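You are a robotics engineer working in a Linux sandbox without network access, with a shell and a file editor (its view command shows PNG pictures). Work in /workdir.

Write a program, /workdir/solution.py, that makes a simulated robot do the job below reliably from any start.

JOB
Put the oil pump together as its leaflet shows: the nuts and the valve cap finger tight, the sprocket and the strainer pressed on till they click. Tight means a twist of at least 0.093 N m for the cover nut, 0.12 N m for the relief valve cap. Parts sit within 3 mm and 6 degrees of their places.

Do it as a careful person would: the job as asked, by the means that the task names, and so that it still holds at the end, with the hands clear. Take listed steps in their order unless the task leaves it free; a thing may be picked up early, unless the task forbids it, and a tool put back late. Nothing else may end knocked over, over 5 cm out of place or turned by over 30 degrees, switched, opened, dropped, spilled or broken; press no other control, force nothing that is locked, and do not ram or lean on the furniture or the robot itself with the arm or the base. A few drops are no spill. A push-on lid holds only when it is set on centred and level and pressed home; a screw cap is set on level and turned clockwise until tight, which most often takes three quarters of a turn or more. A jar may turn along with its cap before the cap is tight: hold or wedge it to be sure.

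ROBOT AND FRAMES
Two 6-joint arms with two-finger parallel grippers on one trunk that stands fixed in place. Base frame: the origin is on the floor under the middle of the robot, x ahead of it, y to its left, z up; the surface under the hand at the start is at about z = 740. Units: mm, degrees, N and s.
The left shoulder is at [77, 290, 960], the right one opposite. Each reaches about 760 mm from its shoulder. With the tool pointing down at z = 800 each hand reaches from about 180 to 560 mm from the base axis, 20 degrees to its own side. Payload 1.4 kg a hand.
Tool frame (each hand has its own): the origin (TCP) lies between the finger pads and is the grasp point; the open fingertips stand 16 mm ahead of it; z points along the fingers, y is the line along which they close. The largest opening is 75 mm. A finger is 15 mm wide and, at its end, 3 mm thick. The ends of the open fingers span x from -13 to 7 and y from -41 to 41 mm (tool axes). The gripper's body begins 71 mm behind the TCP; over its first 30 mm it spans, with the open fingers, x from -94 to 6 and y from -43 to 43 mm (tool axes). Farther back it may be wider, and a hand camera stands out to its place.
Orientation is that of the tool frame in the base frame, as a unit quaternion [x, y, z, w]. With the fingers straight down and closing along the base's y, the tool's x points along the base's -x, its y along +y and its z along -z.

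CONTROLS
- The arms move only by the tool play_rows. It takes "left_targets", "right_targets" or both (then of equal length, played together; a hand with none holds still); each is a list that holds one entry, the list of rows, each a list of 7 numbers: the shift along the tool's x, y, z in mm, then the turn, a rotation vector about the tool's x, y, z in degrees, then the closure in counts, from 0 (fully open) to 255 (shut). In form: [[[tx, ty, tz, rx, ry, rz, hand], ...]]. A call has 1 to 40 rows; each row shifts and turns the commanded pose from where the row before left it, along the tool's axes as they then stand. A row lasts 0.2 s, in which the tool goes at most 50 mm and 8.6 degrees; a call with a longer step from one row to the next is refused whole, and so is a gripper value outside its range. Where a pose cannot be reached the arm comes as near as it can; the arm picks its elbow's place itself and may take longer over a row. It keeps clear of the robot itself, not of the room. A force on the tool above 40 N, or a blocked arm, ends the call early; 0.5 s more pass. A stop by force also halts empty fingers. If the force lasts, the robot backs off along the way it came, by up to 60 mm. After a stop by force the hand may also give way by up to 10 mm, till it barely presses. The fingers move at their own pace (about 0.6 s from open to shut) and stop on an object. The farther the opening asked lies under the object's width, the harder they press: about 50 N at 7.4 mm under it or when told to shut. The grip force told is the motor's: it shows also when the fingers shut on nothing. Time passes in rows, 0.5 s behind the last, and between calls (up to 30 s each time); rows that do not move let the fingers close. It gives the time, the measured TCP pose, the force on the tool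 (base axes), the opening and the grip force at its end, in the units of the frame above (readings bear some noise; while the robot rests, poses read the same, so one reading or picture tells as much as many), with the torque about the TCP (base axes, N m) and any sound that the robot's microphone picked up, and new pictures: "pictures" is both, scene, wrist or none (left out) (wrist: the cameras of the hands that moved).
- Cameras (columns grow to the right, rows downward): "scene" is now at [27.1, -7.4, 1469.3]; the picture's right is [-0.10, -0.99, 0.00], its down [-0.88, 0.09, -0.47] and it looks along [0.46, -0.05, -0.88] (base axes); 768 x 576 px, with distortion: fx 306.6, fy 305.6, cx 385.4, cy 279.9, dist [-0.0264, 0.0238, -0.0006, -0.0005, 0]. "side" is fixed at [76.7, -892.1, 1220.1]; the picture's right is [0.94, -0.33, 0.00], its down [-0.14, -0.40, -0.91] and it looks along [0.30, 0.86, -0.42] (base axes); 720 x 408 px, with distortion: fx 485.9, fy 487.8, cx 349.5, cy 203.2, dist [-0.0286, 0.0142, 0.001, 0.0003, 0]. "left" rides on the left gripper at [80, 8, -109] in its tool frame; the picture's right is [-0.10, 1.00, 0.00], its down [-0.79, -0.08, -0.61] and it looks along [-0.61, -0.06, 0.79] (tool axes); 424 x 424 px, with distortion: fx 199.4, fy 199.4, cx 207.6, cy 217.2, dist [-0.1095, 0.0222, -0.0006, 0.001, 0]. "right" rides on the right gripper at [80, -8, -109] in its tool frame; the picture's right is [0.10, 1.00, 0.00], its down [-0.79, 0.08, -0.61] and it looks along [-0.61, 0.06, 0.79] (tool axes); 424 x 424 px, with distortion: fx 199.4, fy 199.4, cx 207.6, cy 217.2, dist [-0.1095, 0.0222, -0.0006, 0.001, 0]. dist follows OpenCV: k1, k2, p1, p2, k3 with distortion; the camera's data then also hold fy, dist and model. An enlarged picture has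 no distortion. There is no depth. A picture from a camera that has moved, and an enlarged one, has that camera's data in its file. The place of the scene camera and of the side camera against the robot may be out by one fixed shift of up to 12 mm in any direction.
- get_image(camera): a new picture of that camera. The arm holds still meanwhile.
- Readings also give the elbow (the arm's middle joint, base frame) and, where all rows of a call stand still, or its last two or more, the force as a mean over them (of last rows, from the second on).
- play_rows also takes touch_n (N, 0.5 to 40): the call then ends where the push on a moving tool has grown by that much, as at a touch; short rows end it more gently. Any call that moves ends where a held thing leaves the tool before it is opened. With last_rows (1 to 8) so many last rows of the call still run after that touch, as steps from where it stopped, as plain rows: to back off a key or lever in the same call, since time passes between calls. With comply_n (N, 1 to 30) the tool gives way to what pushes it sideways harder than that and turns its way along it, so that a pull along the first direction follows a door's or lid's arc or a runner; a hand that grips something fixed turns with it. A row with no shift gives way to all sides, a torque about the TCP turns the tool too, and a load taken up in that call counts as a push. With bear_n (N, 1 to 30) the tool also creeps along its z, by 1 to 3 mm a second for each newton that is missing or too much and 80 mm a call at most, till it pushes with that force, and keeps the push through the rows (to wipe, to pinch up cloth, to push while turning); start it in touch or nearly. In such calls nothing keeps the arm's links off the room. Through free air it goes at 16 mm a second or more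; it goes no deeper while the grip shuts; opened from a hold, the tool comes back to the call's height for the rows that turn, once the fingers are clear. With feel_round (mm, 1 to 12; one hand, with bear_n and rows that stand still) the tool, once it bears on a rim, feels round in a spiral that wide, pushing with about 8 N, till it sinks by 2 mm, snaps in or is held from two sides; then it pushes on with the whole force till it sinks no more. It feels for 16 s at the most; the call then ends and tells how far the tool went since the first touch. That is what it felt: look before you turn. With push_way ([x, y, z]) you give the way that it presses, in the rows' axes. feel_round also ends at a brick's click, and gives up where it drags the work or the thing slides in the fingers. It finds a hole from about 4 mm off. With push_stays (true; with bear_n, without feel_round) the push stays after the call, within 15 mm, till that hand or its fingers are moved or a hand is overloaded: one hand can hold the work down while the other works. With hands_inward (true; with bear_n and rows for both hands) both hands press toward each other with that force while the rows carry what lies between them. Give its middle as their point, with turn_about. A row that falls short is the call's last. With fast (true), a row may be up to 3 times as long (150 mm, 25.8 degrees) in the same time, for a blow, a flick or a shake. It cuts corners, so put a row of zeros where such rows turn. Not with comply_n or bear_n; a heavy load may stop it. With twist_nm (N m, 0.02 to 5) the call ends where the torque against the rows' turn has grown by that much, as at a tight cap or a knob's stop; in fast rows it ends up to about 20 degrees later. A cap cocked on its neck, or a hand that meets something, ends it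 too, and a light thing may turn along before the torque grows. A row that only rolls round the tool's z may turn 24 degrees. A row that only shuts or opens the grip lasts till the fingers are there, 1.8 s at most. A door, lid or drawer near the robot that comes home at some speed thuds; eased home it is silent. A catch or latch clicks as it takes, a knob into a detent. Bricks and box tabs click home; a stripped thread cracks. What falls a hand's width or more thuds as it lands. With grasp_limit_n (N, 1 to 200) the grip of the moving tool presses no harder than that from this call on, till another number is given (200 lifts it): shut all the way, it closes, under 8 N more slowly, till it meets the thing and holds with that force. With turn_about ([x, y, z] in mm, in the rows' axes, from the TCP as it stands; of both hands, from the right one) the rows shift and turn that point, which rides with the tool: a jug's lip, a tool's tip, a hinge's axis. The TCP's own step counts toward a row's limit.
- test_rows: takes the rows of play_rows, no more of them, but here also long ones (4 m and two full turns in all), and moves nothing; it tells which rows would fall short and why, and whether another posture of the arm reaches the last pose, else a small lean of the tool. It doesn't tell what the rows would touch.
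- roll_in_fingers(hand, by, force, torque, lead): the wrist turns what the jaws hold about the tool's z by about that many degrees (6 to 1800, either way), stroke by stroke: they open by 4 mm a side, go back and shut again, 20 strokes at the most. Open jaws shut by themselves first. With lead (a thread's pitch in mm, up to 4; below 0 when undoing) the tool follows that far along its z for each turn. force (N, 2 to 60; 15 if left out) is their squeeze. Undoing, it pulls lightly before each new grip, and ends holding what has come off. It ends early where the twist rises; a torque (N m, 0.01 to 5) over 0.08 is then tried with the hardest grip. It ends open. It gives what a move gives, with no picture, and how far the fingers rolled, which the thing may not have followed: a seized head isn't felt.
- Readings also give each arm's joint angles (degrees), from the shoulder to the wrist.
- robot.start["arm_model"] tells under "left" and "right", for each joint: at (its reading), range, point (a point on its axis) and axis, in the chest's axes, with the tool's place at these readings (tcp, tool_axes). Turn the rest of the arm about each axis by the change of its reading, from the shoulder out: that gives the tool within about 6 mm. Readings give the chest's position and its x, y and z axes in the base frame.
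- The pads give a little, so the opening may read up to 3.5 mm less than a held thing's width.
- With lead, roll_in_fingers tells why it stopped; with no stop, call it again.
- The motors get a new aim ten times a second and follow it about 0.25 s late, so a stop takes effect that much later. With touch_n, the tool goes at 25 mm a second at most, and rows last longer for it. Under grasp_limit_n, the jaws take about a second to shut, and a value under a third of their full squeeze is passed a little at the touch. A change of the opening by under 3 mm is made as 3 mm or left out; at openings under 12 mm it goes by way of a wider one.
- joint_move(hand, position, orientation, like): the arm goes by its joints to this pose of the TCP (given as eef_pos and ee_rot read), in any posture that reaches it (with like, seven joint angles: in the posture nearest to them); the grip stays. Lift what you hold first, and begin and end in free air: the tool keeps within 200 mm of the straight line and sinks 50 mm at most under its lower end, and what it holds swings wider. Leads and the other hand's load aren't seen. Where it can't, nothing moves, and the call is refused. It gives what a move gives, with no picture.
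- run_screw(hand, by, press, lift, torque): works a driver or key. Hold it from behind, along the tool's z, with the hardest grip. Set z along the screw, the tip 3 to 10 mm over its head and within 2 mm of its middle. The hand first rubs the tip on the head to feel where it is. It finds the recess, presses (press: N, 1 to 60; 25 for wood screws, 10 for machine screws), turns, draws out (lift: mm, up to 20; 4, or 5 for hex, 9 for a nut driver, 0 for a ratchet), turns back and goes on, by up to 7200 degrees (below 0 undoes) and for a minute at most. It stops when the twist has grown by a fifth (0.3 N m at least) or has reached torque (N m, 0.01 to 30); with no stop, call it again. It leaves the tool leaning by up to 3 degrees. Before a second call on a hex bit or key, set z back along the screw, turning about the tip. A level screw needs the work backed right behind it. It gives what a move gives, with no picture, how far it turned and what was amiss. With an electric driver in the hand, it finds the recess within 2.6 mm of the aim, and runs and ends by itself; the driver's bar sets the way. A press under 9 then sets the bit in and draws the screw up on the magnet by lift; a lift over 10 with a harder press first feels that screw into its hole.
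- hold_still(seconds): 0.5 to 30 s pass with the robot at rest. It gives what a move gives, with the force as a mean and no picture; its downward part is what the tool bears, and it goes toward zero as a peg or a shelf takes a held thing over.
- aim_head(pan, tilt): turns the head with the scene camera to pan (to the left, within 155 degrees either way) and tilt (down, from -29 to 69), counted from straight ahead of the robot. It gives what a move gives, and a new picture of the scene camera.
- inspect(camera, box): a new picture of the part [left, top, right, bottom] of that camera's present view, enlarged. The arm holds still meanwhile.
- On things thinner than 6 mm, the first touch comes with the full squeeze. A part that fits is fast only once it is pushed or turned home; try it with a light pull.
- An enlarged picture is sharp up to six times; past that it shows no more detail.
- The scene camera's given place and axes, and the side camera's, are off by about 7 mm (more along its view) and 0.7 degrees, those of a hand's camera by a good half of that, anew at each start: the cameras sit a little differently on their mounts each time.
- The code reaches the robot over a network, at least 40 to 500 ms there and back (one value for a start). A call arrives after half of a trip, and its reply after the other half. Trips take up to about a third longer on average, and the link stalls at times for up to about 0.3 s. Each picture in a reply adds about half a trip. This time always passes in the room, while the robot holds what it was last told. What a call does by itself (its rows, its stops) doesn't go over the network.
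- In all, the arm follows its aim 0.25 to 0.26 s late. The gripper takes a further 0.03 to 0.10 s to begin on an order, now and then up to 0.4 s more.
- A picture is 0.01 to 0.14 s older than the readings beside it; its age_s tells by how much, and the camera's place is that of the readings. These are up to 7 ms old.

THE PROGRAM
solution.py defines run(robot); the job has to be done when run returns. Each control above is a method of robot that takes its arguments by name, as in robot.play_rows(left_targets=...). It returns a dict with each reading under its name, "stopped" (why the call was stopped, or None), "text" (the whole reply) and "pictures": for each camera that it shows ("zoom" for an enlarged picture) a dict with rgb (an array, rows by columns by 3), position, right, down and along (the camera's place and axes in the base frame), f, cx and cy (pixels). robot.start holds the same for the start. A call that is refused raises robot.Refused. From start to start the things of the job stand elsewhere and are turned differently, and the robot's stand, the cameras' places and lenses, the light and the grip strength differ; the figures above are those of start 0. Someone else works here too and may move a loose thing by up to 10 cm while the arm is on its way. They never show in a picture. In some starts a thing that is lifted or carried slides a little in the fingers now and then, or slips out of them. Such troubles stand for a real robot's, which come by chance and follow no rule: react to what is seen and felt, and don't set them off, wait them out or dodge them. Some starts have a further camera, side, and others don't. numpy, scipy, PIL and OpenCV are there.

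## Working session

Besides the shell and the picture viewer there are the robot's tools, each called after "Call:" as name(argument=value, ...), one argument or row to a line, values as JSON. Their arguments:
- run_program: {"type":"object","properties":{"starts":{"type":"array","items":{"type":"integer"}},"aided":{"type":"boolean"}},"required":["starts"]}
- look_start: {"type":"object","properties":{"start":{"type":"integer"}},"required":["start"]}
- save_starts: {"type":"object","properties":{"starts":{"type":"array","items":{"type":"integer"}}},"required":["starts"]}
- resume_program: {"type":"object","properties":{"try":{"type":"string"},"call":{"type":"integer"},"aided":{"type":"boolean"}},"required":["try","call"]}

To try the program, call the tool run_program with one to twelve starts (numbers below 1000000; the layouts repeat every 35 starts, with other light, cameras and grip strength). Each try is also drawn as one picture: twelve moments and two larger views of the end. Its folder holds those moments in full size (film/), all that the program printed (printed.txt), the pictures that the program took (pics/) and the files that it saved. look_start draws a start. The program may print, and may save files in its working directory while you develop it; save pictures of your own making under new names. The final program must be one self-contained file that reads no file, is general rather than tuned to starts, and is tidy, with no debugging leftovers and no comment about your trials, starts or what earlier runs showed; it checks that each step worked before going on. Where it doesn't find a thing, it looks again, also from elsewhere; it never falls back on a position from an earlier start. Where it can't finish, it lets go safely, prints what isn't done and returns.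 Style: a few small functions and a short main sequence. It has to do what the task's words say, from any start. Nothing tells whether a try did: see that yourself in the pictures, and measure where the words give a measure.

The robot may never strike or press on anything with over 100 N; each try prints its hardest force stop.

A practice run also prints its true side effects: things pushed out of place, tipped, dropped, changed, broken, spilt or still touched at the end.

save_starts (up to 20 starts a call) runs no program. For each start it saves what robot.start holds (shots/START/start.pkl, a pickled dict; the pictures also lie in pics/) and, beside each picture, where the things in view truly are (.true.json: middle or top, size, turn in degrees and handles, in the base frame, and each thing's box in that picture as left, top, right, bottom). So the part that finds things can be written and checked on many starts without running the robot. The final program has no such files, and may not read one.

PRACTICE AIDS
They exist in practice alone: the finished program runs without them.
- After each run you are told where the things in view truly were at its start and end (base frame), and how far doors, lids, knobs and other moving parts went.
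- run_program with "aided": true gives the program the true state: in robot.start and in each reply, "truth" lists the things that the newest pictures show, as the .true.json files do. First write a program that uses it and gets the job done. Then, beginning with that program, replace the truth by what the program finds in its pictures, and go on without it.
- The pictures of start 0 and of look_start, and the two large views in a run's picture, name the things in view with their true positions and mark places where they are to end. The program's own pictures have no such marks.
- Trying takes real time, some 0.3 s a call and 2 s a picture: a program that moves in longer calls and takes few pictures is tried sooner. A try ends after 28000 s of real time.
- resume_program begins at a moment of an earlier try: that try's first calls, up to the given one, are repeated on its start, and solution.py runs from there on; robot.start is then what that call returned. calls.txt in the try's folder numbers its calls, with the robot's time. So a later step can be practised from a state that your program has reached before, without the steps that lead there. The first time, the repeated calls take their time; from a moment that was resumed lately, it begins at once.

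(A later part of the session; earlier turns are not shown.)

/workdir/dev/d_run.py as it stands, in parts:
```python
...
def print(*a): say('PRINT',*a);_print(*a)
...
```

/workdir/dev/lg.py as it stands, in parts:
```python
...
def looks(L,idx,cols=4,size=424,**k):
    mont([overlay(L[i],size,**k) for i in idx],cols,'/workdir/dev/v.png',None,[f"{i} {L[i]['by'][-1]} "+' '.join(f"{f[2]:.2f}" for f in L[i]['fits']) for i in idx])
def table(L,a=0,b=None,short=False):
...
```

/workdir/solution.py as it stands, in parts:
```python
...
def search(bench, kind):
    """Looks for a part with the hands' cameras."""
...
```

Call:
run_program(
  starts=[712,713,714,715,716,717,718,719,720,721,722],
)

```text
start 712: the program ran to its end; ended at 1701 s after 782 calls; force stops 0; side effects: none; picture: runs/040_start712/film.png
truly, at the start (base frame, mm): oil pump body middle [401.0, -53.0, 776.0], turned 89.0 degrees; drive gear middle [528.0, 256.0, 759.0], turned -92.0 degrees; idler gear middle [570.0, -45.0, 753.0], turned 94.0 degrees; pump cover middle [426.0, 213.0, 755.0], turned 131.0 degrees; relief plunger middle [673.0, -451.0, 751.0], turned -92.0 degrees; relief spring middle [442.0, -360.0, 754.0], turned 81.0 degrees; cover nut middle [355.0, -362.0, 746.0], turned -58.0 degrees; cover nut middle [462.0, -456.0, 746.0], turned 35.0 degrees; cover nut middle [478.0, -247.0, 746.0], turned 162.0 degrees; drive sprocket middle [591.0, 371.0, 750.0], turned -3.0 degrees; relief valve cap middle [400.0, -394.0, 749.0], turned 84.0 degrees; pickup strainer middle [689.0, -110.0, 757.0], turned 28.0 degrees; valve board middle [577.0, -370.0, 752.0], turned -90.0 degrees; gear board middle [653.0, 181.0, 749.0], turned -81.0 degrees; brake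 pad box right front ear middle [-24.0, -667.0, 741.0], turned to -0.0 degrees (shut 90.0, open 0.0)
truly, at the end (base frame, mm): oil pump body middle [401.0, -53.0, 776.0], turned 89.0 degrees; drive gear middle [400.0, -69.0, 798.0], turned 96.0 degrees; idler gear middle [401.0, -37.0, 779.0], turned 150.0 degrees; pump cover middle [401.0, -53.0, 807.0], turned 88.0 degrees; relief plunger middle [403.0, 41.0, 767.0], turned -93.0 degrees; relief spring middle [404.0, 40.0, 792.0], turned 148.0 degrees; cover nut middle [370.0, -98.0, 806.0], turned -60.0 degrees; cover nut middle [430.0, -100.0, 806.0], turned -15.0 degrees; cover nut middle [402.0, -6.0, 806.0], turned -155.0 degrees; drive sprocket middle [400.0, -69.0, 833.0], turned -67.0 degrees; relief valve cap middle [403.0, 41.0, 816.0], turned 149.0 degrees; pickup strainer middle [399.0, -145.0, 806.0], turned 95.0 degrees; brake pad box right front ear middle [-24.0, -667.0, 741.0], turned to -0.0 degrees (shut 90.0, open 0.0)
truly, parts that move: brake pad box right front ear turns from 90 (shut) to 0 (open) degrees: -0 at the start, -0 to -0 on the way, -0 at the end; brake pad box right side turns from 90 (shut) to 0 (open) degrees: 0 at the start, 0 to 0 on the way, 0 at the end; brake pad box inner wall turns from 90 (shut) to 0 (open) degrees: 0 at the start, 0 to 0 on the way, 0 at the end; brake pad box wall top turns from 90 (shut) to 0 (open) degrees: -0 at the start, -0 to -0 on the way, -0 at the end
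Attempt 1 at the plunger: the right arm did not arrive: it was held up.
The oil pump is assembled.

start 713: the program ran to its end; ended at 1511 s after 758 calls; force stops 0; side effects: none; picture: runs/040_start713/film.png
truly, at the start (base frame, mm): oil pump body middle [340.0, 59.0, 776.0], turned 44.0 degrees; drive gear middle [563.0, 297.0, 782.0], turned -161.0 degrees; idler gear middle [380.0, 231.0, 753.0], turned 4.0 degrees; pump cover middle [330.0, 397.0, 755.0], turned 41.0 degrees; relief plunger middle [275.0, -320.0, 751.0], turned 95.0 degrees; relief spring middle [575.0, 118.0, 754.0], turned 1.0 degrees; cover nut middle [528.0, -46.0, 746.0], turned 23.0 degrees; cover nut middle [564.0, -123.0, 746.0], turned 64.0 degrees; cover nut middle [370.0, -149.0, 746.0], turned 126.0 degrees; drive sprocket middle [457.0, 250.0, 761.0], turned 83.0 degrees; relief valve cap middle [579.0, 81.0, 749.0], turned -72.0 degrees; pickup strainer middle [440.0, -339.0, 757.0], turned -148.0 degrees; gear board middle [466.0, 376.0, 749.0], turned -89.0 degrees; valve board middle [464.0, -214.0, 752.0], turned -75.0 degrees
truly, at the end (base frame, mm): oil pump body middle [340.0, 59.0, 776.0], turned 44.0 degrees; drive gear middle [328.0, 48.0, 798.0], turned -5.0 degrees; idler gear middle [351.0, 70.0, 779.0], turned -20.0 degrees; pump cover middle [339.0, 58.0, 807.0], turned 44.0 degrees; relief plunger middle [408.0, 124.0, 767.0], turned -121.0 degrees; relief spring middle [407.0, 125.0, 792.0], turned 20.0 degrees; cover nut middle [286.0, 49.0, 806.0], turned 44.0 degrees; cover nut middle [327.0, 6.0, 806.0], turned 104.0 degrees; cover nut middle [374.0, 91.0, 806.0], turned -135.0 degrees; drive sprocket middle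 [328.0, 48.0, 833.0], turned 67.0 degrees; relief valve cap middle [408.0, 124.0, 816.0], turned -45.0 degrees; pickup strainer middle [273.0, -4.0, 806.0], turned -60.0 degrees; gear board middle [466.0, 376.0, 749.0], turned -89.0 degrees; brake pad box right front ear middle [-124.0, -517.0, 741.0], turned to -0.0 degrees (shut 90.0, open 0.0); valve board middle [464.0, -214.0, 752.0], turned -75.0 degrees; brake pad box inner wall middle [-76.0, -630.0, 741.0], turned to 0.0 degrees (shut 90.0, open 0.0)
truly, parts that move: brake pad box right front ear turns from 90 (shut) to 0 (open) degrees: -0 at the start, -0 to -0 on the way, -0 at the end; brake pad box inner wall turns from 90 (shut) to 0 (open) degrees: 0 at the start, 0 to 0 on the way, 0 at the end; brake pad box wall top turns from 90 (shut) to 0 (open) degrees: -0 at the start, -0 to -0 on the way, -0 at the end; brake pad box front wall turns from 90 (shut) to 0 (open) degrees: -0 at the start, -0 to -0 on the way, -0 at the end
Attempt 1 at the sprocket: the sprocket is not where it was.
The oil pump is assembled.

start 714: the program ran to its end; ended at 1681 s after 1040 calls; force stops 0; side effects: none; picture: runs/040_start714/film.png
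truly, at the start (base frame, mm): oil pump body middle [545.0, 92.0, 776.0], turned -79.0 degrees; drive gear middle [374.0, 257.0, 782.0], turned 140.0 degrees; idler gear middle [499.0, 301.0, 753.0], turned 90.0 degrees; pump cover middle [279.0, 218.0, 755.0], turned -81.0 degrees; relief plunger middle [377.0, -249.0, 751.0], turned -26.0 degrees; relief spring middle [423.0, -271.0, 754.0], turned 59.0 degrees; cover nut middle [283.0, -66.0, 746.0], turned 75.0 degrees; cover nut middle [279.0, -105.0, 746.0], turned -146.0 degrees; cover nut middle [353.0, 24.0, 746.0], turned 145.0 degrees; drive sprocket middle [352.0, 460.0, 750.0], turned -96.0 degrees; relief valve cap middle [533.0, -78.0, 749.0], turned 115.0 degrees; pickup strainer middle [423.0, -375.0, 757.0], turned 47.0 degrees; valve board middle [477.0, -220.0, 752.0], turned -90.0 degrees; gear board middle [528.0, 367.0, 749.0], turned -54.0 degrees
truly, at the end (base frame, mm): oil pump body middle [545.0, 92.0, 776.0], turned -79.0 degrees; drive gear middle [541.0, 107.0, 798.0], turned 151.0 degrees; idler gear middle [548.0, 76.0, 779.0], turned -17.0 degrees; pump cover middle [544.0, 91.0, 807.0], turned -79.0 degrees; relief plunger middle [563.0, -1.0, 767.0], turned -67.0 degrees; relief spring middle [562.0, -1.0, 792.0], turned 87.0 degrees; cover nut middle [565.0, 143.0, 806.0], turned 153.0 degrees; cover nut middle [506.0, 131.0, 806.0], turned -89.0 degrees; cover nut middle [554.0, 45.0, 806.0], turned 140.0 degrees; drive sprocket middle [541.0, 107.0, 833.0], turned 52.0 degrees; relief valve cap middle [563.0, -1.0, 816.0], turned 132.0 degrees; pickup strainer middle [527.0, 182.0, 806.0], turned -175.0 degrees; brake pad box right front ear middle [-124.0, -517.0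, 741.0], turned to -0.0 degrees (shut 90.0, open 0.0); brake pad box inner wall middle [-76.0, -630.0, 741.0], turned to 0.0 degrees (shut 90.0, open 0.0); brake pad box wall top middle [-101.0, -630.0, 741.0], turned to -0.0 degrees (shut 90.0, open 0.0)
truly, parts that move: brake pad box right front ear turns from 90 (shut) to 0 (open) degrees: -0 at the start, -0 to -0 on the way, -0 at the end; brake pad box inner wall turns from 90 (shut) to 0 (open) degrees: 0 at the start, 0 to 0 on the way, 0 at the end; brake pad box wall top turns from 90 (shut) to 0 (open) degrees: -0 at the start, -0 to -0 on the way, -0 at the end
Attempt 1 at the spring: the spring is not where it was.
The oil pump is assembled.

start 715: the program ran to its end; ended at 1848 s after 1202 calls; force stops 0; side effects: none; picture: runs/040_start715/film.png
truly, at the start (base frame, mm): oil pump body middle [546.0, 66.0, 776.0], turned -88.0 degrees; drive gear middle [418.0, 245.0, 782.0], turned -7.0 degrees; idler gear middle [560.0, 342.0, 753.0], turned -177.0 degrees; pump cover middle [281.0, 241.0, 755.0], turned 156.0 degrees; relief plunger middle [271.0, -34.0, 751.0], turned 45.0 degrees; relief spring middle [342.0, 30.0, 754.0], turned 16.0 degrees; cover nut middle [409.0, -92.0, 746.0], turned -142.0 degrees; cover nut middle [436.0, 143.0, 746.0], turned -25.0 degrees; cover nut middle [260.0, -213.0, 746.0], turned 0.0 degrees; drive sprocket middle [386.0, 384.0, 759.0], turned 99.0 degrees; relief valve cap middle [308.0, -212.0, 749.0], turned -179.0 degrees; pickup strainer middle [322.0, -121.0, 757.0], turned 149.0 degrees; gear board middle [442.0, 413.0, 749.0], turned -76.0 degrees; valve board middle [477.0, -220.0, 752.0], turned -90.0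 degrees
truly, at the end (base frame, mm): oil pump body middle [546.0, 66.0, 776.0], turned -88.0 degrees; drive gear middle [545.0, 82.0, 798.0], turned -88.0 degrees; idler gear middle [547.0, 50.0, 779.0], turned 114.0 degrees; pump cover middle [546.0, 66.0, 807.0], turned -88.0 degrees; relief plunger middle [550.0, -28.0, 767.0], turned -38.0 degrees; relief spring middle [549.0, -29.0, 792.0], turned 48.0 degrees; cover nut middle [574.0, 113.0, 806.0], turned -87.0 degrees; cover nut middle [548.0, 19.0, 806.0], turned 24.0 degrees; cover nut middle [514.0, 111.0, 806.0], turned 82.0 degrees; drive sprocket middle [545.0, 82.0, 833.0], turned -51.0 degrees; relief valve cap middle [550.0, -28.0, 816.0], turned -48.0 degrees; pickup strainer middle [543.0, 158.0, 806.0], turned 144.0 degrees; gear board middle [442.0, 413.0, 749.0], turned -76.0 degrees; brake pad box right front ear middle [-124.0, -517.0, 741.0], turned to -0.0 degrees (shut 90.0, open 0.0); brake pad box inner wall middle [-76.0, -630.0, 741.0], turned to 0.0 degrees (shut 90.0, open 0.0); valve board middle [477.0, -220.0, 752.0], turned -90.0 degrees
truly, parts that move: brake pad box inner wall turns from 90 (shut) to 0 (open) degrees: 0 at the start, 0 to 0 on the way, 0 at the end; brake pad box right front ear turns from 90 (shut) to 0 (open) degrees: -0 at the start, -0 to -0 on the way, -0 at the end
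Attempt 1 at the nut: the nut is not where it was.
The oil pump is assembled.

start 716: the program ran to its end; ended at 2067 s after 1106 calls; force stops 0; side effects: none; picture: runs/040_start716/film.png
truly, at the start (base frame, mm): oil pump body middle [514.0, -159.0, 776.0], turned -4.0 degrees; drive gear middle [521.0, -19.0, 782.0], turned -15.0 degrees; idler gear middle [723.0, 96.0, 753.0], turned 5.0 degrees; pump cover middle [475.0, 242.0, 755.0], turned -31.0 degrees; relief plunger middle [508.0, -482.0, 751.0], turned 165.0 degrees; relief spring middle [704.0, -167.0, 754.0], turned -102.0 degrees; cover nut middle [639.0, -61.0, 746.0], turned -9.0 degrees; cover nut middle [732.0, -287.0, 746.0], turned -127.0 degrees; cover nut middle [492.0, -304.0, 746.0], turned 171.0 degrees; drive sprocket middle [429.0, 25.0, 750.0], turned 2.0 degrees; relief valve cap middle [570.0, -356.0, 749.0], turned -45.0 degrees; pickup strainer middle [408.0, -343.0, 757.0], turned -126.0 degrees; brake pad box right front ear middle [26.0, -667.0, 741.0], turned to -0.0 degrees (shut 90.0, open 0.0)
truly, at the end (base frame, mm): oil pump body middle [514.0, -159.0, 776.0], turned -4.0 degrees; drive gear middle [498.0, -158.0, 798.0], turned -49.0 degrees; idler gear middle [530.0, -160.0, 779.0], turned -70.0 degrees; pump cover middle [514.0, -160.0, 807.0], turned -3.0 degrees; relief plunger middle [608.0, -165.0, 767.0], turned -178.0 degrees; relief spring middle [608.0, -165.0, 792.0], turned -106.0 degrees; cover nut middle [470.0, -126.0, 806.0], turned 30.0 degrees; cover nut middle [466.0, -186.0, 806.0], turned -132.0 degrees; cover nut middle [561.0, -162.0, 806.0], turned -112.0 degrees; drive sprocket middle [498.0, -158.0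, 833.0], turned -26.0 degrees; relief valve cap middle [608.0, -165.0, 816.0], turned 58.0 degrees; pickup strainer middle [422.0, -153.0, 806.0], turned -71.0 degrees; brake pad box right front ear middle [26.0, -667.0, 741.0], turned to -0.0 degrees (shut 90.0, open 0.0)
truly, parts that move: brake pad box right front ear turns from 90 (shut) to 0 (open) degrees: -0 at the start, -0 to -0 on the way, -0 at the end; brake pad box right side turns from 90 (shut) to 0 (open) degrees: 0 at the start, 0 to 0 on the way, 0 at the end; brake pad box inner wall turns from 90 (shut) to 0 (open) degrees: 0 at the start, 0 to 0 on the way, 0 at the end; brake pad box wall top turns from 90 (shut) to 0 (open) degrees: -0 at the start, -0 to -0 on the way, -0 at the end
Attempt 1 at the drive gear: the drive gear is not seen in the hand.
Attempt 1 at the spring: the spring is not where it was.
The oil pump is assembled.

start 717: the program ran to its end; ended at 1530 s after 844 calls; force stops 0; side effects: none; picture: runs/040_start717/film.png
truly, at the start (base frame, mm): oil pump body middle [430.0, -66.0, 776.0], turned -92.0 degrees; drive gear middle [311.0, 166.0, 782.0], turned 4.0 degrees; idler gear middle [301.0, 75.0, 753.0], turned 43.0 degrees; pump cover middle [272.0, -89.0, 755.0], turned -169.0 degrees; relief plunger middle [417.0, -518.0, 751.0], turned 51.0 degrees; relief spring middle [412.0, -354.0, 754.0], turned -101.0 degrees; cover nut middle [380.0, -429.0, 746.0], turned 153.0 degrees; cover nut middle [574.0, -127.0, 746.0], turned 93.0 degrees; cover nut middle [417.0, -274.0, 746.0], turned -66.0 degrees; drive sprocket middle [494.0, 230.0, 768.0], turned 175.0 degrees; relief valve cap middle [366.0, -236.0, 749.0], turned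 -43.0 degrees; pickup strainer middle [607.0, -466.0, 757.0], turned 106.0 degrees; valve board middle [477.0, -370.0, 752.0], turned -90.0 degrees; gear board middle [513.0, 212.0, 749.0], turned -105.0 degrees
truly, at the end (base frame, mm): oil pump body middle [430.0, -66.0, 776.0], turned -92.0 degrees; drive gear middle [431.0, -50.0, 798.0], turned 7.0 degrees; idler gear middle [429.0, -82.0, 779.0], turned 55.0 degrees; pump cover middle [430.0, -65.0, 807.0], turned -92.0 degrees; relief plunger middle [426.0, -160.0, 767.0], turned 101.0 degrees; relief spring middle [425.0, -159.0, 792.0], turned -111.0 degrees; cover nut middle [402.0, -19.0, 806.0], turned -153.0 degrees; cover nut middle [428.0, -113.0, 806.0], turned 80.0 degrees; cover nut middle [462.0, -21.0, 806.0], turned -30.0 degrees; drive sprocket middle [431.0, -50.0, 833.0], turned 169.0 degrees; relief valve cap middle [426.0, -160.0, 816.0], turned 58.0 degrees; pickup strainer middle [433.0, 26.0, 806.0], turned 74.0 degrees; valve board middle [477.0, -370.0, 752.0], turned -90.0 degrees
truly, parts that move: brake pad box right front ear turns from 90 (shut) to 0 (open) degrees: -0 at the start, -0 to -0 on the way, -0 at the end; brake pad box inner wall turns from 90 (shut) to 0 (open) degrees: 0 at the start, 0 to 0 on the way, 0 at the end
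Attempt 1 at the spring: the spring is not where it was.
The oil pump is assembled.

start 718: the program ran to its end; ended at 1774 s after 1071 calls; force stops 0; side effects: none; picture: runs/040_start718/film.png
truly, at the start (base frame, mm): oil pump body middle [546.0, 57.0, 776.0], turned -72.0 degrees; drive gear middle [470.0, 342.0, 782.0], turned -71.0 degrees; idler gear middle [305.0, 147.0, 753.0], turned -13.0 degrees; pump cover middle [336.0, 405.0, 755.0], turned 117.0 degrees; relief plunger middle [435.0, -110.0, 751.0], turned 7.0 degrees; relief spring middle [330.0, -319.0, 754.0], turned -50.0 degrees; cover nut middle [627.0, -113.0, 746.0], turned -102.0 degrees; cover nut middle [334.0, -77.0, 746.0], turned -47.0 degrees; cover nut middle [293.0, -128.0, 746.0], turned -120.0 degrees; drive sprocket middle [538.0, 251.0, 764.0], turned -130.0 degrees; relief valve cap middle [483.0, -358.0, 749.0], turned 99.0 degrees; pickup strainer middle [602.0, -372.0, 757.0], turned -36.0 degrees; gear board middle [580.0, 342.0, 749.0], turned -85.0 degrees; valve board middle [551.0, -233.0, 752.0], turned -93.0 degrees; brake pad box inner wall middle [-26.0, -630.0, 741.0], turned to 0.0 degrees (shut 90.0, open 0.0)
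truly, at the end (base frame, mm): oil pump body middle [546.0, 57.0, 776.0], turned -72.0 degrees; drive gear middle [541.0, 72.0, 798.0], turned -112.0 degrees; idler gear middle [551.0, 42.0, 779.0], turned 35.0 degrees; pump cover middle [546.0, 57.0, 807.0], turned -71.0 degrees; relief plunger middle [576.0, -32.0, 767.0], turned 66.0 degrees; relief spring middle [575.0, -33.0, 792.0], turned 56.0 degrees; cover nut middle [561.0, 12.0, 806.0], turned -40.0 degrees; cover nut middle [560.0, 110.0, 806.0], turned 29.0 degrees; cover nut middle [504.0, 91.0, 806.0], turned -29.0 degrees; drive sprocket middle [541.0, 72.0, 833.0], turned 77.0 degrees; relief valve cap middle [576.0, -32.0, 816.0], turned 128.0 degrees; pickup strainer middle [518.0, 144.0, 806.0], turned 137.0 degrees; brake pad box right front ear middle [-74.0, -517.0, 741.0], turned to -0.0 degrees (shut 90.0, open 0.0); brake pad box inner wall middle [-26.0, -630.0, 741.0], turned to 0.0 degrees (shut 90.0, open 0.0); brake pad box wall top middle [-51.0, -630.0, 741.0], turned to -0.0 degrees (shut 90.0, open 0.0); brake pad box front wall middle [-76.0, -630.0, 741.0], turned to -0.0 degrees (shut 90.0, open 0.0)
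truly, parts that move: brake pad box inner wall turns from 90 (shut) to 0 (open) degrees: 0 at the start, 0 to 0 on the way, 0 at the end; brake pad box wall top turns from 90 (shut) to 0 (open) degrees: -0 at the start, -0 to -0 on the way, -0 at the end; brake pad box front wall turns from 90 (shut) to 0 (open) degrees: -0 at the start, -0 to -0 on the way, -0 at the end; brake pad box right front ear turns from 90 (shut) to 0 (open) degrees: -0 at the start, -0 to -0 on the way, -0 at the end
The oil pump is assembled.

start 719: the program ran to its end; ended at 1432 s after 804 calls; force stops 0; side effects: none; picture: runs/040_start719/film.png
truly, at the start (base frame, mm): oil pump body middle [431.0, -23.0, 776.0], turned -88.0 degrees; drive gear middle [561.0, 221.0, 782.0], turned 157.0 degrees; idler gear middle [397.0, 395.0, 753.0], turned 108.0 degrees; pump cover middle [354.0, 258.0, 755.0], turned -80.0 degrees; relief plunger middle [538.0, -275.0, 751.0], turned 105.0 degrees; relief spring middle [578.0, -405.0, 754.0], turned -60.0 degrees; cover nut middle [235.0, -49.0, 746.0], turned -141.0 degrees; cover nut middle [578.0, -214.0, 746.0], turned -117.0 degrees; cover nut middle [373.0, -301.0, 746.0], turned 20.0 degrees; drive sprocket middle [555.0, -41.0, 750.0], turned 175.0 degrees; relief valve cap middle [358.0, -264.0, 749.0], turned 28.0 degrees; pickup strainer middle [327.0, -183.0, 757.0], turned 73.0 degrees; valve board middle [477.0, -320.0, 752.0], turned -90.0 degrees; gear board middle [474.0, 275.0, 749.0], turned -85.0 degrees
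truly, at the end (base frame, mm): oil pump body middle [431.0, -23.0, 776.0], turned -88.0 degrees; drive gear middle [431.0, -7.0, 798.0], turned 127.0 degrees; idler gear middle [432.0, -39.0, 779.0], turned 34.0 degrees; pump cover middle [432.0, -23.0, 807.0], turned -88.0 degrees; relief plunger middle [435.0, -116.0, 767.0], turned 108.0 degrees; relief spring middle [435.0, -117.0, 792.0], turned -18.0 degrees; cover nut middle [433.0, -70.0, 806.0], turned -140.0 degrees; cover nut middle [460.0, 24.0, 806.0], turned -85.0 degrees; cover nut middle [400.0, 22.0, 806.0], turned 33.0 degrees; drive sprocket middle [431.0, -7.0, 833.0], turned 158.0 degrees; relief valve cap middle [434.0, -117.0, 816.0], turned 122.0 degrees; pickup strainer middle [428.0, 69.0, 806.0], turned 114.0 degrees; valve board middle [477.0, -320.0, 752.0], turned -90.0 degrees; gear board middle [474.0, 275.0, 749.0], turned -85.0 degrees
truly, parts that move: brake pad box right front ear turns from 90 (shut) to 0 (open) degrees: -0 at the start, -0 to -0 on the way, -0 at the end; brake pad box inner wall turns from 90 (shut) to 0 (open) degrees: 0 at the start, 0 to 0 on the way, 0 at the end; brake pad box wall top turns from 90 (shut) to 0 (open) degrees: -0 at the start, -0 to -0 on the way, -0 at the end; brake pad box front wall turns from 90 (shut) to 0 (open) degrees: -0 at the start, -0 to -0 on the way, -0 at the end; brake pad box right side turns from 90 (shut) to 0 (open) degrees: 0 at the start, 0 to 0 on the way, 0 at the end
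Attempt 1 at the sprocket: the sprocket is not where it was.
The oil pump is assembled.

start 720: the program ran to its end; ended at 1696 s after 844 calls; force stops 0; side effects: none; picture: runs/040_start720/film.png
truly, at the start (base frame, mm): oil pump body middle [457.0, -142.0, 776.0], turned -178.0 degrees; drive gear middle [595.0, 1.0, 782.0], turned 156.0 degrees; idler gear middle [515.0, -5.0, 753.0], turned 99.0 degrees; pump cover middle [428.0, 200.0, 755.0], turned 55.0 degrees; relief plunger middle [410.0, -429.0, 751.0], turned 2.0 degrees; relief spring middle [524.0, -311.0, 754.0], turned -167.0 degrees; cover nut middle [440.0, -296.0, 746.0], turned 177.0 degrees; cover nut middle [648.0, -122.0, 746.0], turned 145.0 degrees; cover nut middle [409.0, -332.0, 746.0], turned 141.0 degrees; drive sprocket middle [642.0, 277.0, 750.0], turned 117.0 degrees; relief valve cap middle [634.0, -263.0, 749.0], turned 155.0 degrees; pickup strainer middle [480.0, -386.0, 757.0], turned 170.0 degrees; gear board middle [585.0, 215.0, 749.0], turned -73.0 degrees; valve board middle [577.0, -370.0, 752.0], turned -90.0 degrees
truly, at the end (base frame, mm): oil pump body middle [457.0, -142.0, 776.0], turned -178.0 degrees; drive gear middle [473.0, -142.0, 798.0], turned -178.0 degrees; idler gear middle [441.0, -142.0, 779.0], turned 69.0 degrees; pump cover middle [458.0, -142.0, 807.0], turned -178.0 degrees; relief plunger middle [363.0, -144.0, 767.0], turned -89.0 degrees; relief spring middle [364.0, -146.0, 792.0], turned 48.0 degrees; cover nut middle [410.0, -143.0, 806.0], turned -149.0 degrees; cover nut middle [504.0, -170.0, 806.0], turned 123.0 degrees; cover nut middle [502.0, -110.0, 806.0], turned -112.0 degrees; drive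 sprocket middle [473.0, -142.0, 833.0], turned 68.0 degrees; relief valve cap middle [363.0, -144.0, 816.0], turned 171.0 degrees; pickup strainer middle [549.0, -139.0, 806.0], turned 93.0 degrees; brake pad box right front ear middle [-24.0, -667.0, 741.0], turned to -0.0 degrees (shut 90.0, open 0.0)
truly, parts that move: brake pad box right front ear turns from 90 (shut) to 0 (open) degrees: -0 at the start, -0 to -0 on the way, -0 at the end; brake pad box right side turns from 90 (shut) to 0 (open) degrees: 0 at the start, 0 to 0 on the way, 0 at the end
Attempt 1 at the valve cap: the valve cap is not where it was.
Attempt 1 at the strainer: the pump body is not seen.
The oil pump is assembled.

start 721: the program ran to its end; ended at 2062 s after 915 calls; force stops 0; side effects: none; picture: runs/040_start721/film.png
truly, at the start (base frame, mm): oil pump body middle [434.0, 40.0, 776.0], turned -159.0 degrees; drive gear middle [648.0, 87.0, 782.0], turned 166.0 degrees; idler gear middle [615.0, 199.0, 753.0], turned 179.0 degrees; pump cover middle [333.0, 263.0, 755.0], turned 37.0 degrees; relief plunger middle [383.0, -377.0, 751.0], turned -60.0 degrees; relief spring middle [299.0, -178.0, 754.0], turned 107.0 degrees; cover nut middle [320.0, -101.0, 746.0], turned 53.0 degrees; cover nut middle [358.0, -121.0, 746.0], turned -149.0 degrees; cover nut middle [380.0, -220.0, 746.0], turned 95.0 degrees; drive sprocket middle [460.0, 351.0, 763.0], turned 109.0 degrees; relief valve cap middle [419.0, -285.0, 749.0], turned 139.0 degrees; pickup strainer middle [455.0, -184.0, 757.0], turned -61.0 degrees; gear board middle [513.0, 359.0, 749.0], turned -61.0 degrees; valve board middle [527.0, -270.0, 752.0], turned -90.0 degrees
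truly, at the end (base frame, mm): oil pump body middle [434.0, 40.0, 776.0], turned -159.0 degrees; drive gear middle [449.0, 46.0, 798.0], turned -179.0 degrees; idler gear middle [419.0, 35.0, 779.0], turned -162.0 degrees; pump cover middle [434.0, 40.0, 807.0], turned -159.0 degrees; relief plunger middle [346.0, 7.0, 767.0], turned -28.0 degrees; relief spring middle [347.0, 6.0, 792.0], turned 162.0 degrees; cover nut middle [488.0, 29.0, 806.0], turned 84.0 degrees; cover nut middle [390.0, 23.0, 806.0], turned -91.0 degrees; cover nut middle [466.0, 85.0, 806.0], turned -148.0 degrees; drive sprocket middle [449.0, 46.0, 833.0], turned -62.0 degrees; relief valve cap middle [346.0, 7.0, 816.0], turned -149.0 degrees; pickup strainer middle [520.0, 73.0, 806.0], turned -75.0 degrees; brake pad box right front ear middle [-74.0, -567.0, 741.0], turned to -0.0 degrees (shut 90.0, open 0.0); gear board middle [513.0, 359.0, 749.0], turned -61.0 degrees
truly, parts that move: brake pad box inner wall turns from 90 (shut) to 0 (open) degrees: 0 at the start, 0 to 0 on the way, 0 at the end; brake pad box right front ear turns from 90 (shut) to 0 (open) degrees: -0 at the start, -0 to -0 on the way, -0 at the end; brake pad box front wall turns from 90 (shut) to 0 (open) degrees: -0 at the start, -0 to -0 on the way, -0 at the end; brake pad box wall top turns from 90 (shut) to 0 (open) degrees: -0 at the start, -0 to -0 on the way, -0 at the end
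Attempt 1 at the idler gear: the idler gear is not where it was.
The oil pump is assembled.

start 722: the program ran to its end; ended at 1745 s after 815 calls; force stops 0; side effects: none; picture: runs/040_start722/film.png
truly, at the start (base frame, mm): oil pump body middle [466.0, 77.0, 776.0], turned -89.0 degrees; drive gear middle [603.0, 199.0, 782.0], turned 109.0 degrees; idler gear middle [297.0, 336.0, 753.0], turned -5.0 degrees; pump cover middle [350.0, 462.0, 755.0], turned 143.0 degrees; relief plunger middle [621.0, -106.0, 751.0], turned 16.0 degrees; relief spring middle [583.0, -110.0, 754.0], turned 51.0 degrees; cover nut middle [369.0, -96.0, 746.0], turned 128.0 degrees; cover nut middle [361.0, 98.0, 746.0], turned -156.0 degrees; cover nut middle [317.0, 45.0, 746.0], turned -162.0 degrees; drive sprocket middle [597.0, 51.0, 750.0], turned -161.0 degrees; relief valve cap middle [573.0, -179.0, 749.0], turned 149.0 degrees; pickup strainer middle [439.0, -187.0, 757.0], turned -10.0 degrees; gear board middle [537.0, 360.0, 749.0], turned -90.0 degrees; valve board middle [527.0, -220.0, 752.0], turned -90.0 degrees; brake pad box right front ear middle [-74.0, -517.0, 741.0], turned to -0.0 degrees (shut 90.0, open 0.0)
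truly, at the end (base frame, mm): oil pump body middle [466.0, 77.0, 776.0], turned -89.0 degrees; drive gear middle [465.0, 93.0, 798.0], turned 92.0 degrees; idler gear middle [466.0, 61.0, 779.0], turned -68.0 degrees; pump cover middle [466.0, 77.0, 807.0], turned -89.0 degrees; relief plunger middle [467.0, -17.0, 767.0], turned 29.0 degrees; relief spring middle [466.0, -17.0, 792.0], turned 67.0 degrees; cover nut middle [435.0, 123.0, 806.0], turned -78.0 degrees; cover nut middle [467.0, 30.0, 806.0], turned -109.0 degrees; cover nut middle [495.0, 124.0, 806.0], turned -147.0 degrees; drive sprocket middle [465.0, 93.0, 833.0], turned -155.0 degrees; relief valve cap middle [468.0, -17.0, 816.0], turned -168.0 degrees; pickup strainer middle [464.0, 169.0, 806.0], turned -97.0 degrees; brake pad box right front ear middle [-74.0, -517.0, 741.0], turned to -0.0 degrees (shut 90.0, open 0.0); brake pad box inner wall middle [-26.0, -630.0, 741.0], turned to 0.0 degrees (shut 90.0, open 0.0); brake pad box wall top middle [-51.0, -630.0, 741.0], turned to -0.0 degrees (shut 90.0, open 0.0); brake pad box front wall middle [-76.0, -630.0, 741.0], turned to -0.0 degrees (shut 90.0, open 0.0)
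truly, parts that move: brake pad box right front ear turns from 90 (shut) to 0 (open) degrees: -0 at the start, -0 to -0 on the way, -0 at the end; brake pad box front wall turns from 90 (shut) to 0 (open) degrees: -0 at the start, -0 to -0 on the way, -0 at the end; brake pad box right side turns from 90 (shut) to 0 (open) degrees: 0 at the start, 0 to 0 on the way, 0 at the end; brake pad box inner wall turns from 90 (shut) to 0 (open) degrees: 0 at the start, 0 to 0 on the way, 0 at the end; brake pad box wall top turns from 90 (shut) to 0 (open) degrees: -0 at the start, -0 to -0 on the way, -0 at the end
Attempt 1 at the cover: the cover is not where it was.
The oil pump is assembled.
```

```bash
cd /workdir; ls runs/040_start716; cmp solution.py dev/final_v3.py && echo same; python3 - <<'EOF'
import numpy as np,cv2,glob,re
E={712:(401,-53,89,[(400,-69),(401,-37),(401,-53),(403,41),(404,40),(370,-98),(430,-100),(402,-6),(400,-69),(403,41),(399,-145)]),
713:(340,59,44,[(328,48),(351,70),(339,58),(408,124),(407,125),(286,49),(327,6),(374,91),(328,48),(408,124),(273,-4)]),
714:(545,92,-79,[(541,107),(548,76),(544,91),(563,-1),(562,-1),(565,143),(506,131),(554,45),(541,107),(563,-1),(527,182)]),
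715:(546,66,-88,[(545,82),(547,50),(546,66),(550,-28),(549,-29),(574,113),(548,19),(514,111),(545,82),(550,-28),(543,158)]),
716:(514,-159,-4,[(498,-158),(530,-160),(514,-160),(608,-165),(608,-165),(470,-126),(466,-186),(561,-162),(498,-158),(608,-165),(422,-153)]),
717:(430,-66,-92,[(431,-50),(429,-82),(430,-65),(426,-160),(425,-159),(402,-19),(428,-113),(462,-21),(431,-50),(426,-160),(433,26)]),
718:(546,57,-72,[(541,72),(551,42),(546,57),(576,-32),(575,-33),(561,12),(560,110),(504,91),(541,72),(576,-32),(518,144)]),
719:(431,-23,-88,[(431,-7),(432,-39),(432,-23),(435,-116),(435,-117),(433,-70),(460,24),(400,22),(431,-7),(434,-117),(428,69)]),
720:(457,-142,-178,[(473,-142),(441,-142),(458,-142),(363,-144),(364,-146),(410,-143),(504,-170),(502,-110),(473,-142),(363,-144),(549,-139)]),
721:(434,40,-159,[(449,46),(419,35),(434,40),(346,7),(347,6),(488,29),(390,23),(466,85),(449,46),(346,7),(520,73)]),
722:(466,77,-89,[(465,93),(466,61),(466,77),(467,-17),(466,-17),(435,123),(467,30),(495,124),(465,93),(468,-17),(464,169)])}
S=[(47,0),(-46,30),(-46,-30)];H=[[(-16,0)],[(16,0)],[(0,0)],[(94,0)],[(94,0)],S,S,S,[(-16,0)],[(94,0)],[(-92,0)]]
for s,(x,y,a,P) in E.items():
    c,n=np.cos(np.radians(a)),np.sin(np.radians(a));Q=(np.array(P)-(x,y))@np.array([[c,-n],[n,c]])
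    print(s,'%.1f'%max(min(np.hypot(*(q-h)) for h in hs) for q,hs in zip(Q,H)),end='; ')
n=lambda f:int(re.search(r'pics/(\d+)_',f)[1])
fs=[f for f in sorted(glob.glob('runs/040_start716/pics/*_zoom.png'),key=n) if 66<=n(f)<=135]
fs=[f for f in fs if cv2.imread(f).shape[0]==cv2.imread(f).shape[1]][:10];ims=[]
for f in fs:
    im=cv2.resize(cv2.imread(f),(260,260),interpolation=cv2.INTER_AREA);cv2.putText(im,str(n(f)),(5,20),0,0.7,(0,255,255),2);ims.append(im)
while len(ims)%5: ims.append(np.zeros_like(ims[0]))
cv2.imwrite('dev/v.png',np.vstack([np.hstack(ims[i:i+5]) for i in range(0,len(ims),5)]))
EOF
```

```text
calls.txt
film
film.png
pics
printed.txt
solution.py
same
712 1.7; 713 1.4; 714 1.4; 715 1.1; 716 1.0; 717 2.0; 718 1.0; 719 1.2; 720 1.3; 721 0.8; 722 1.6; 
```

View /workdir/dev/v.png

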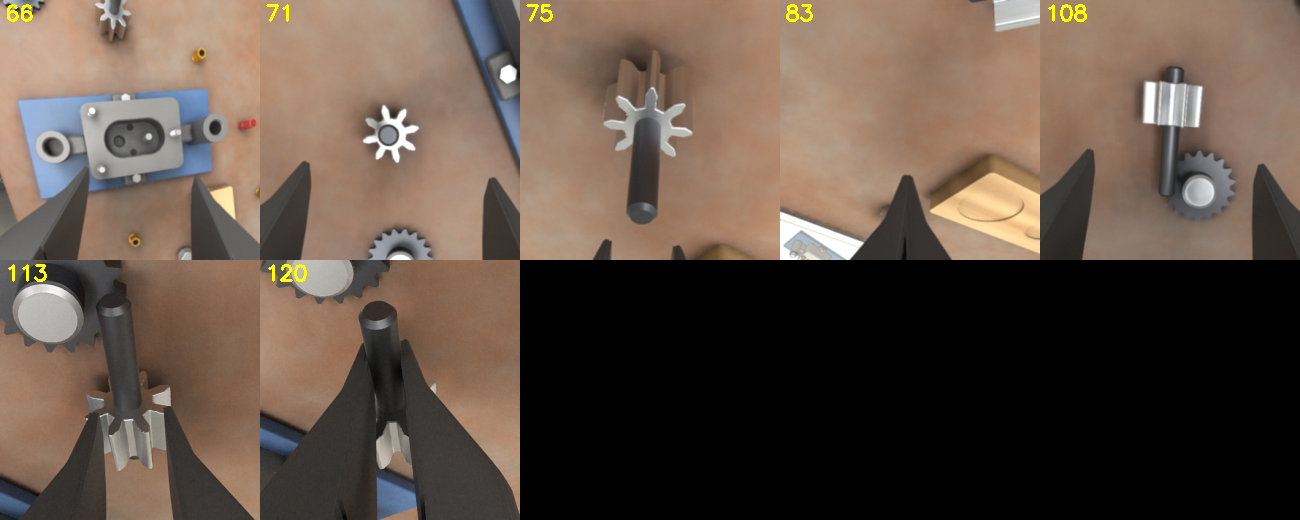

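View /workdir/runs/040_start716/film.png

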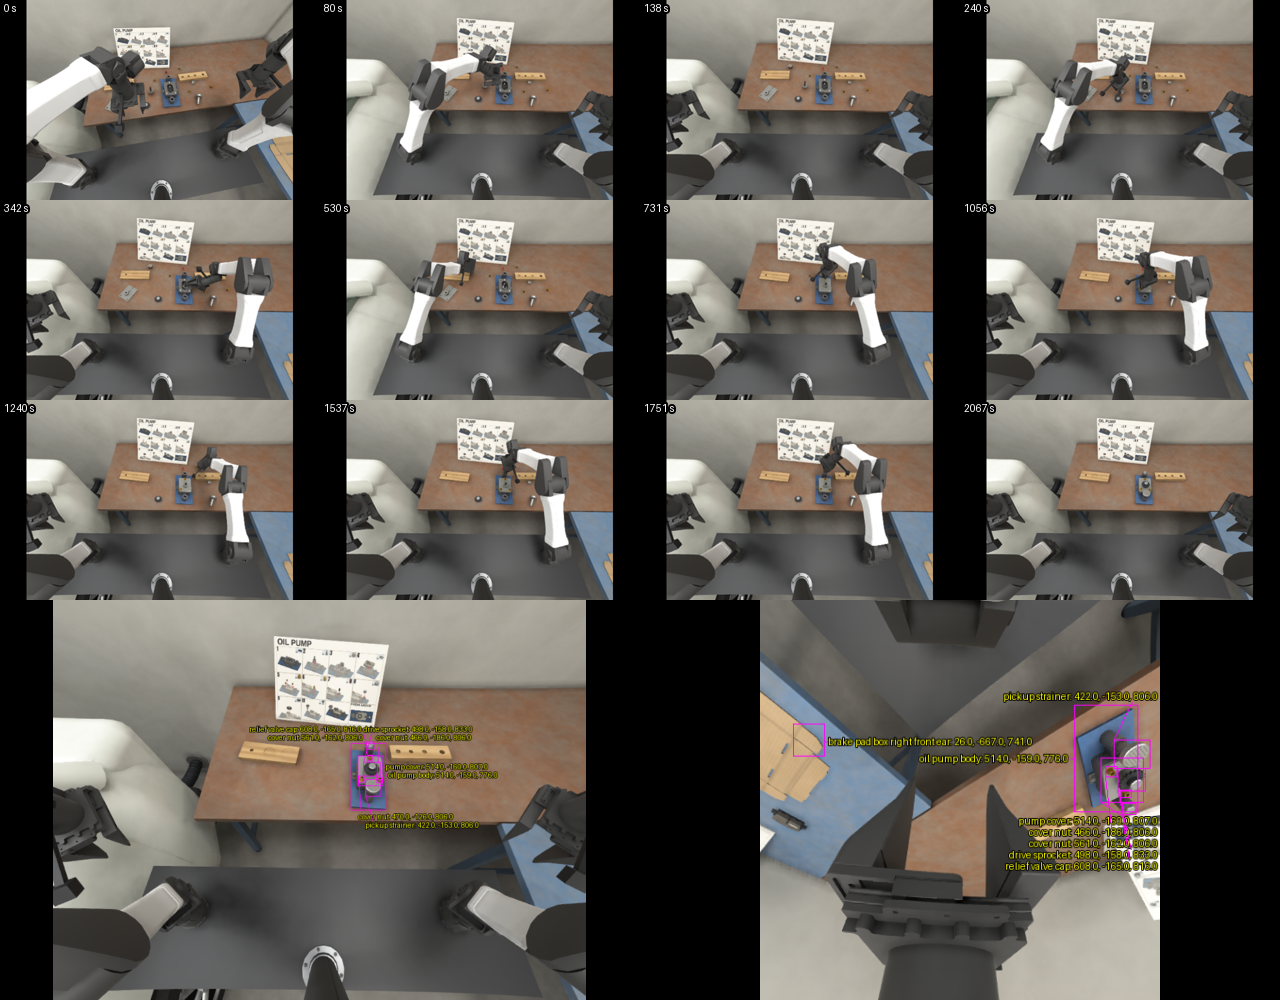

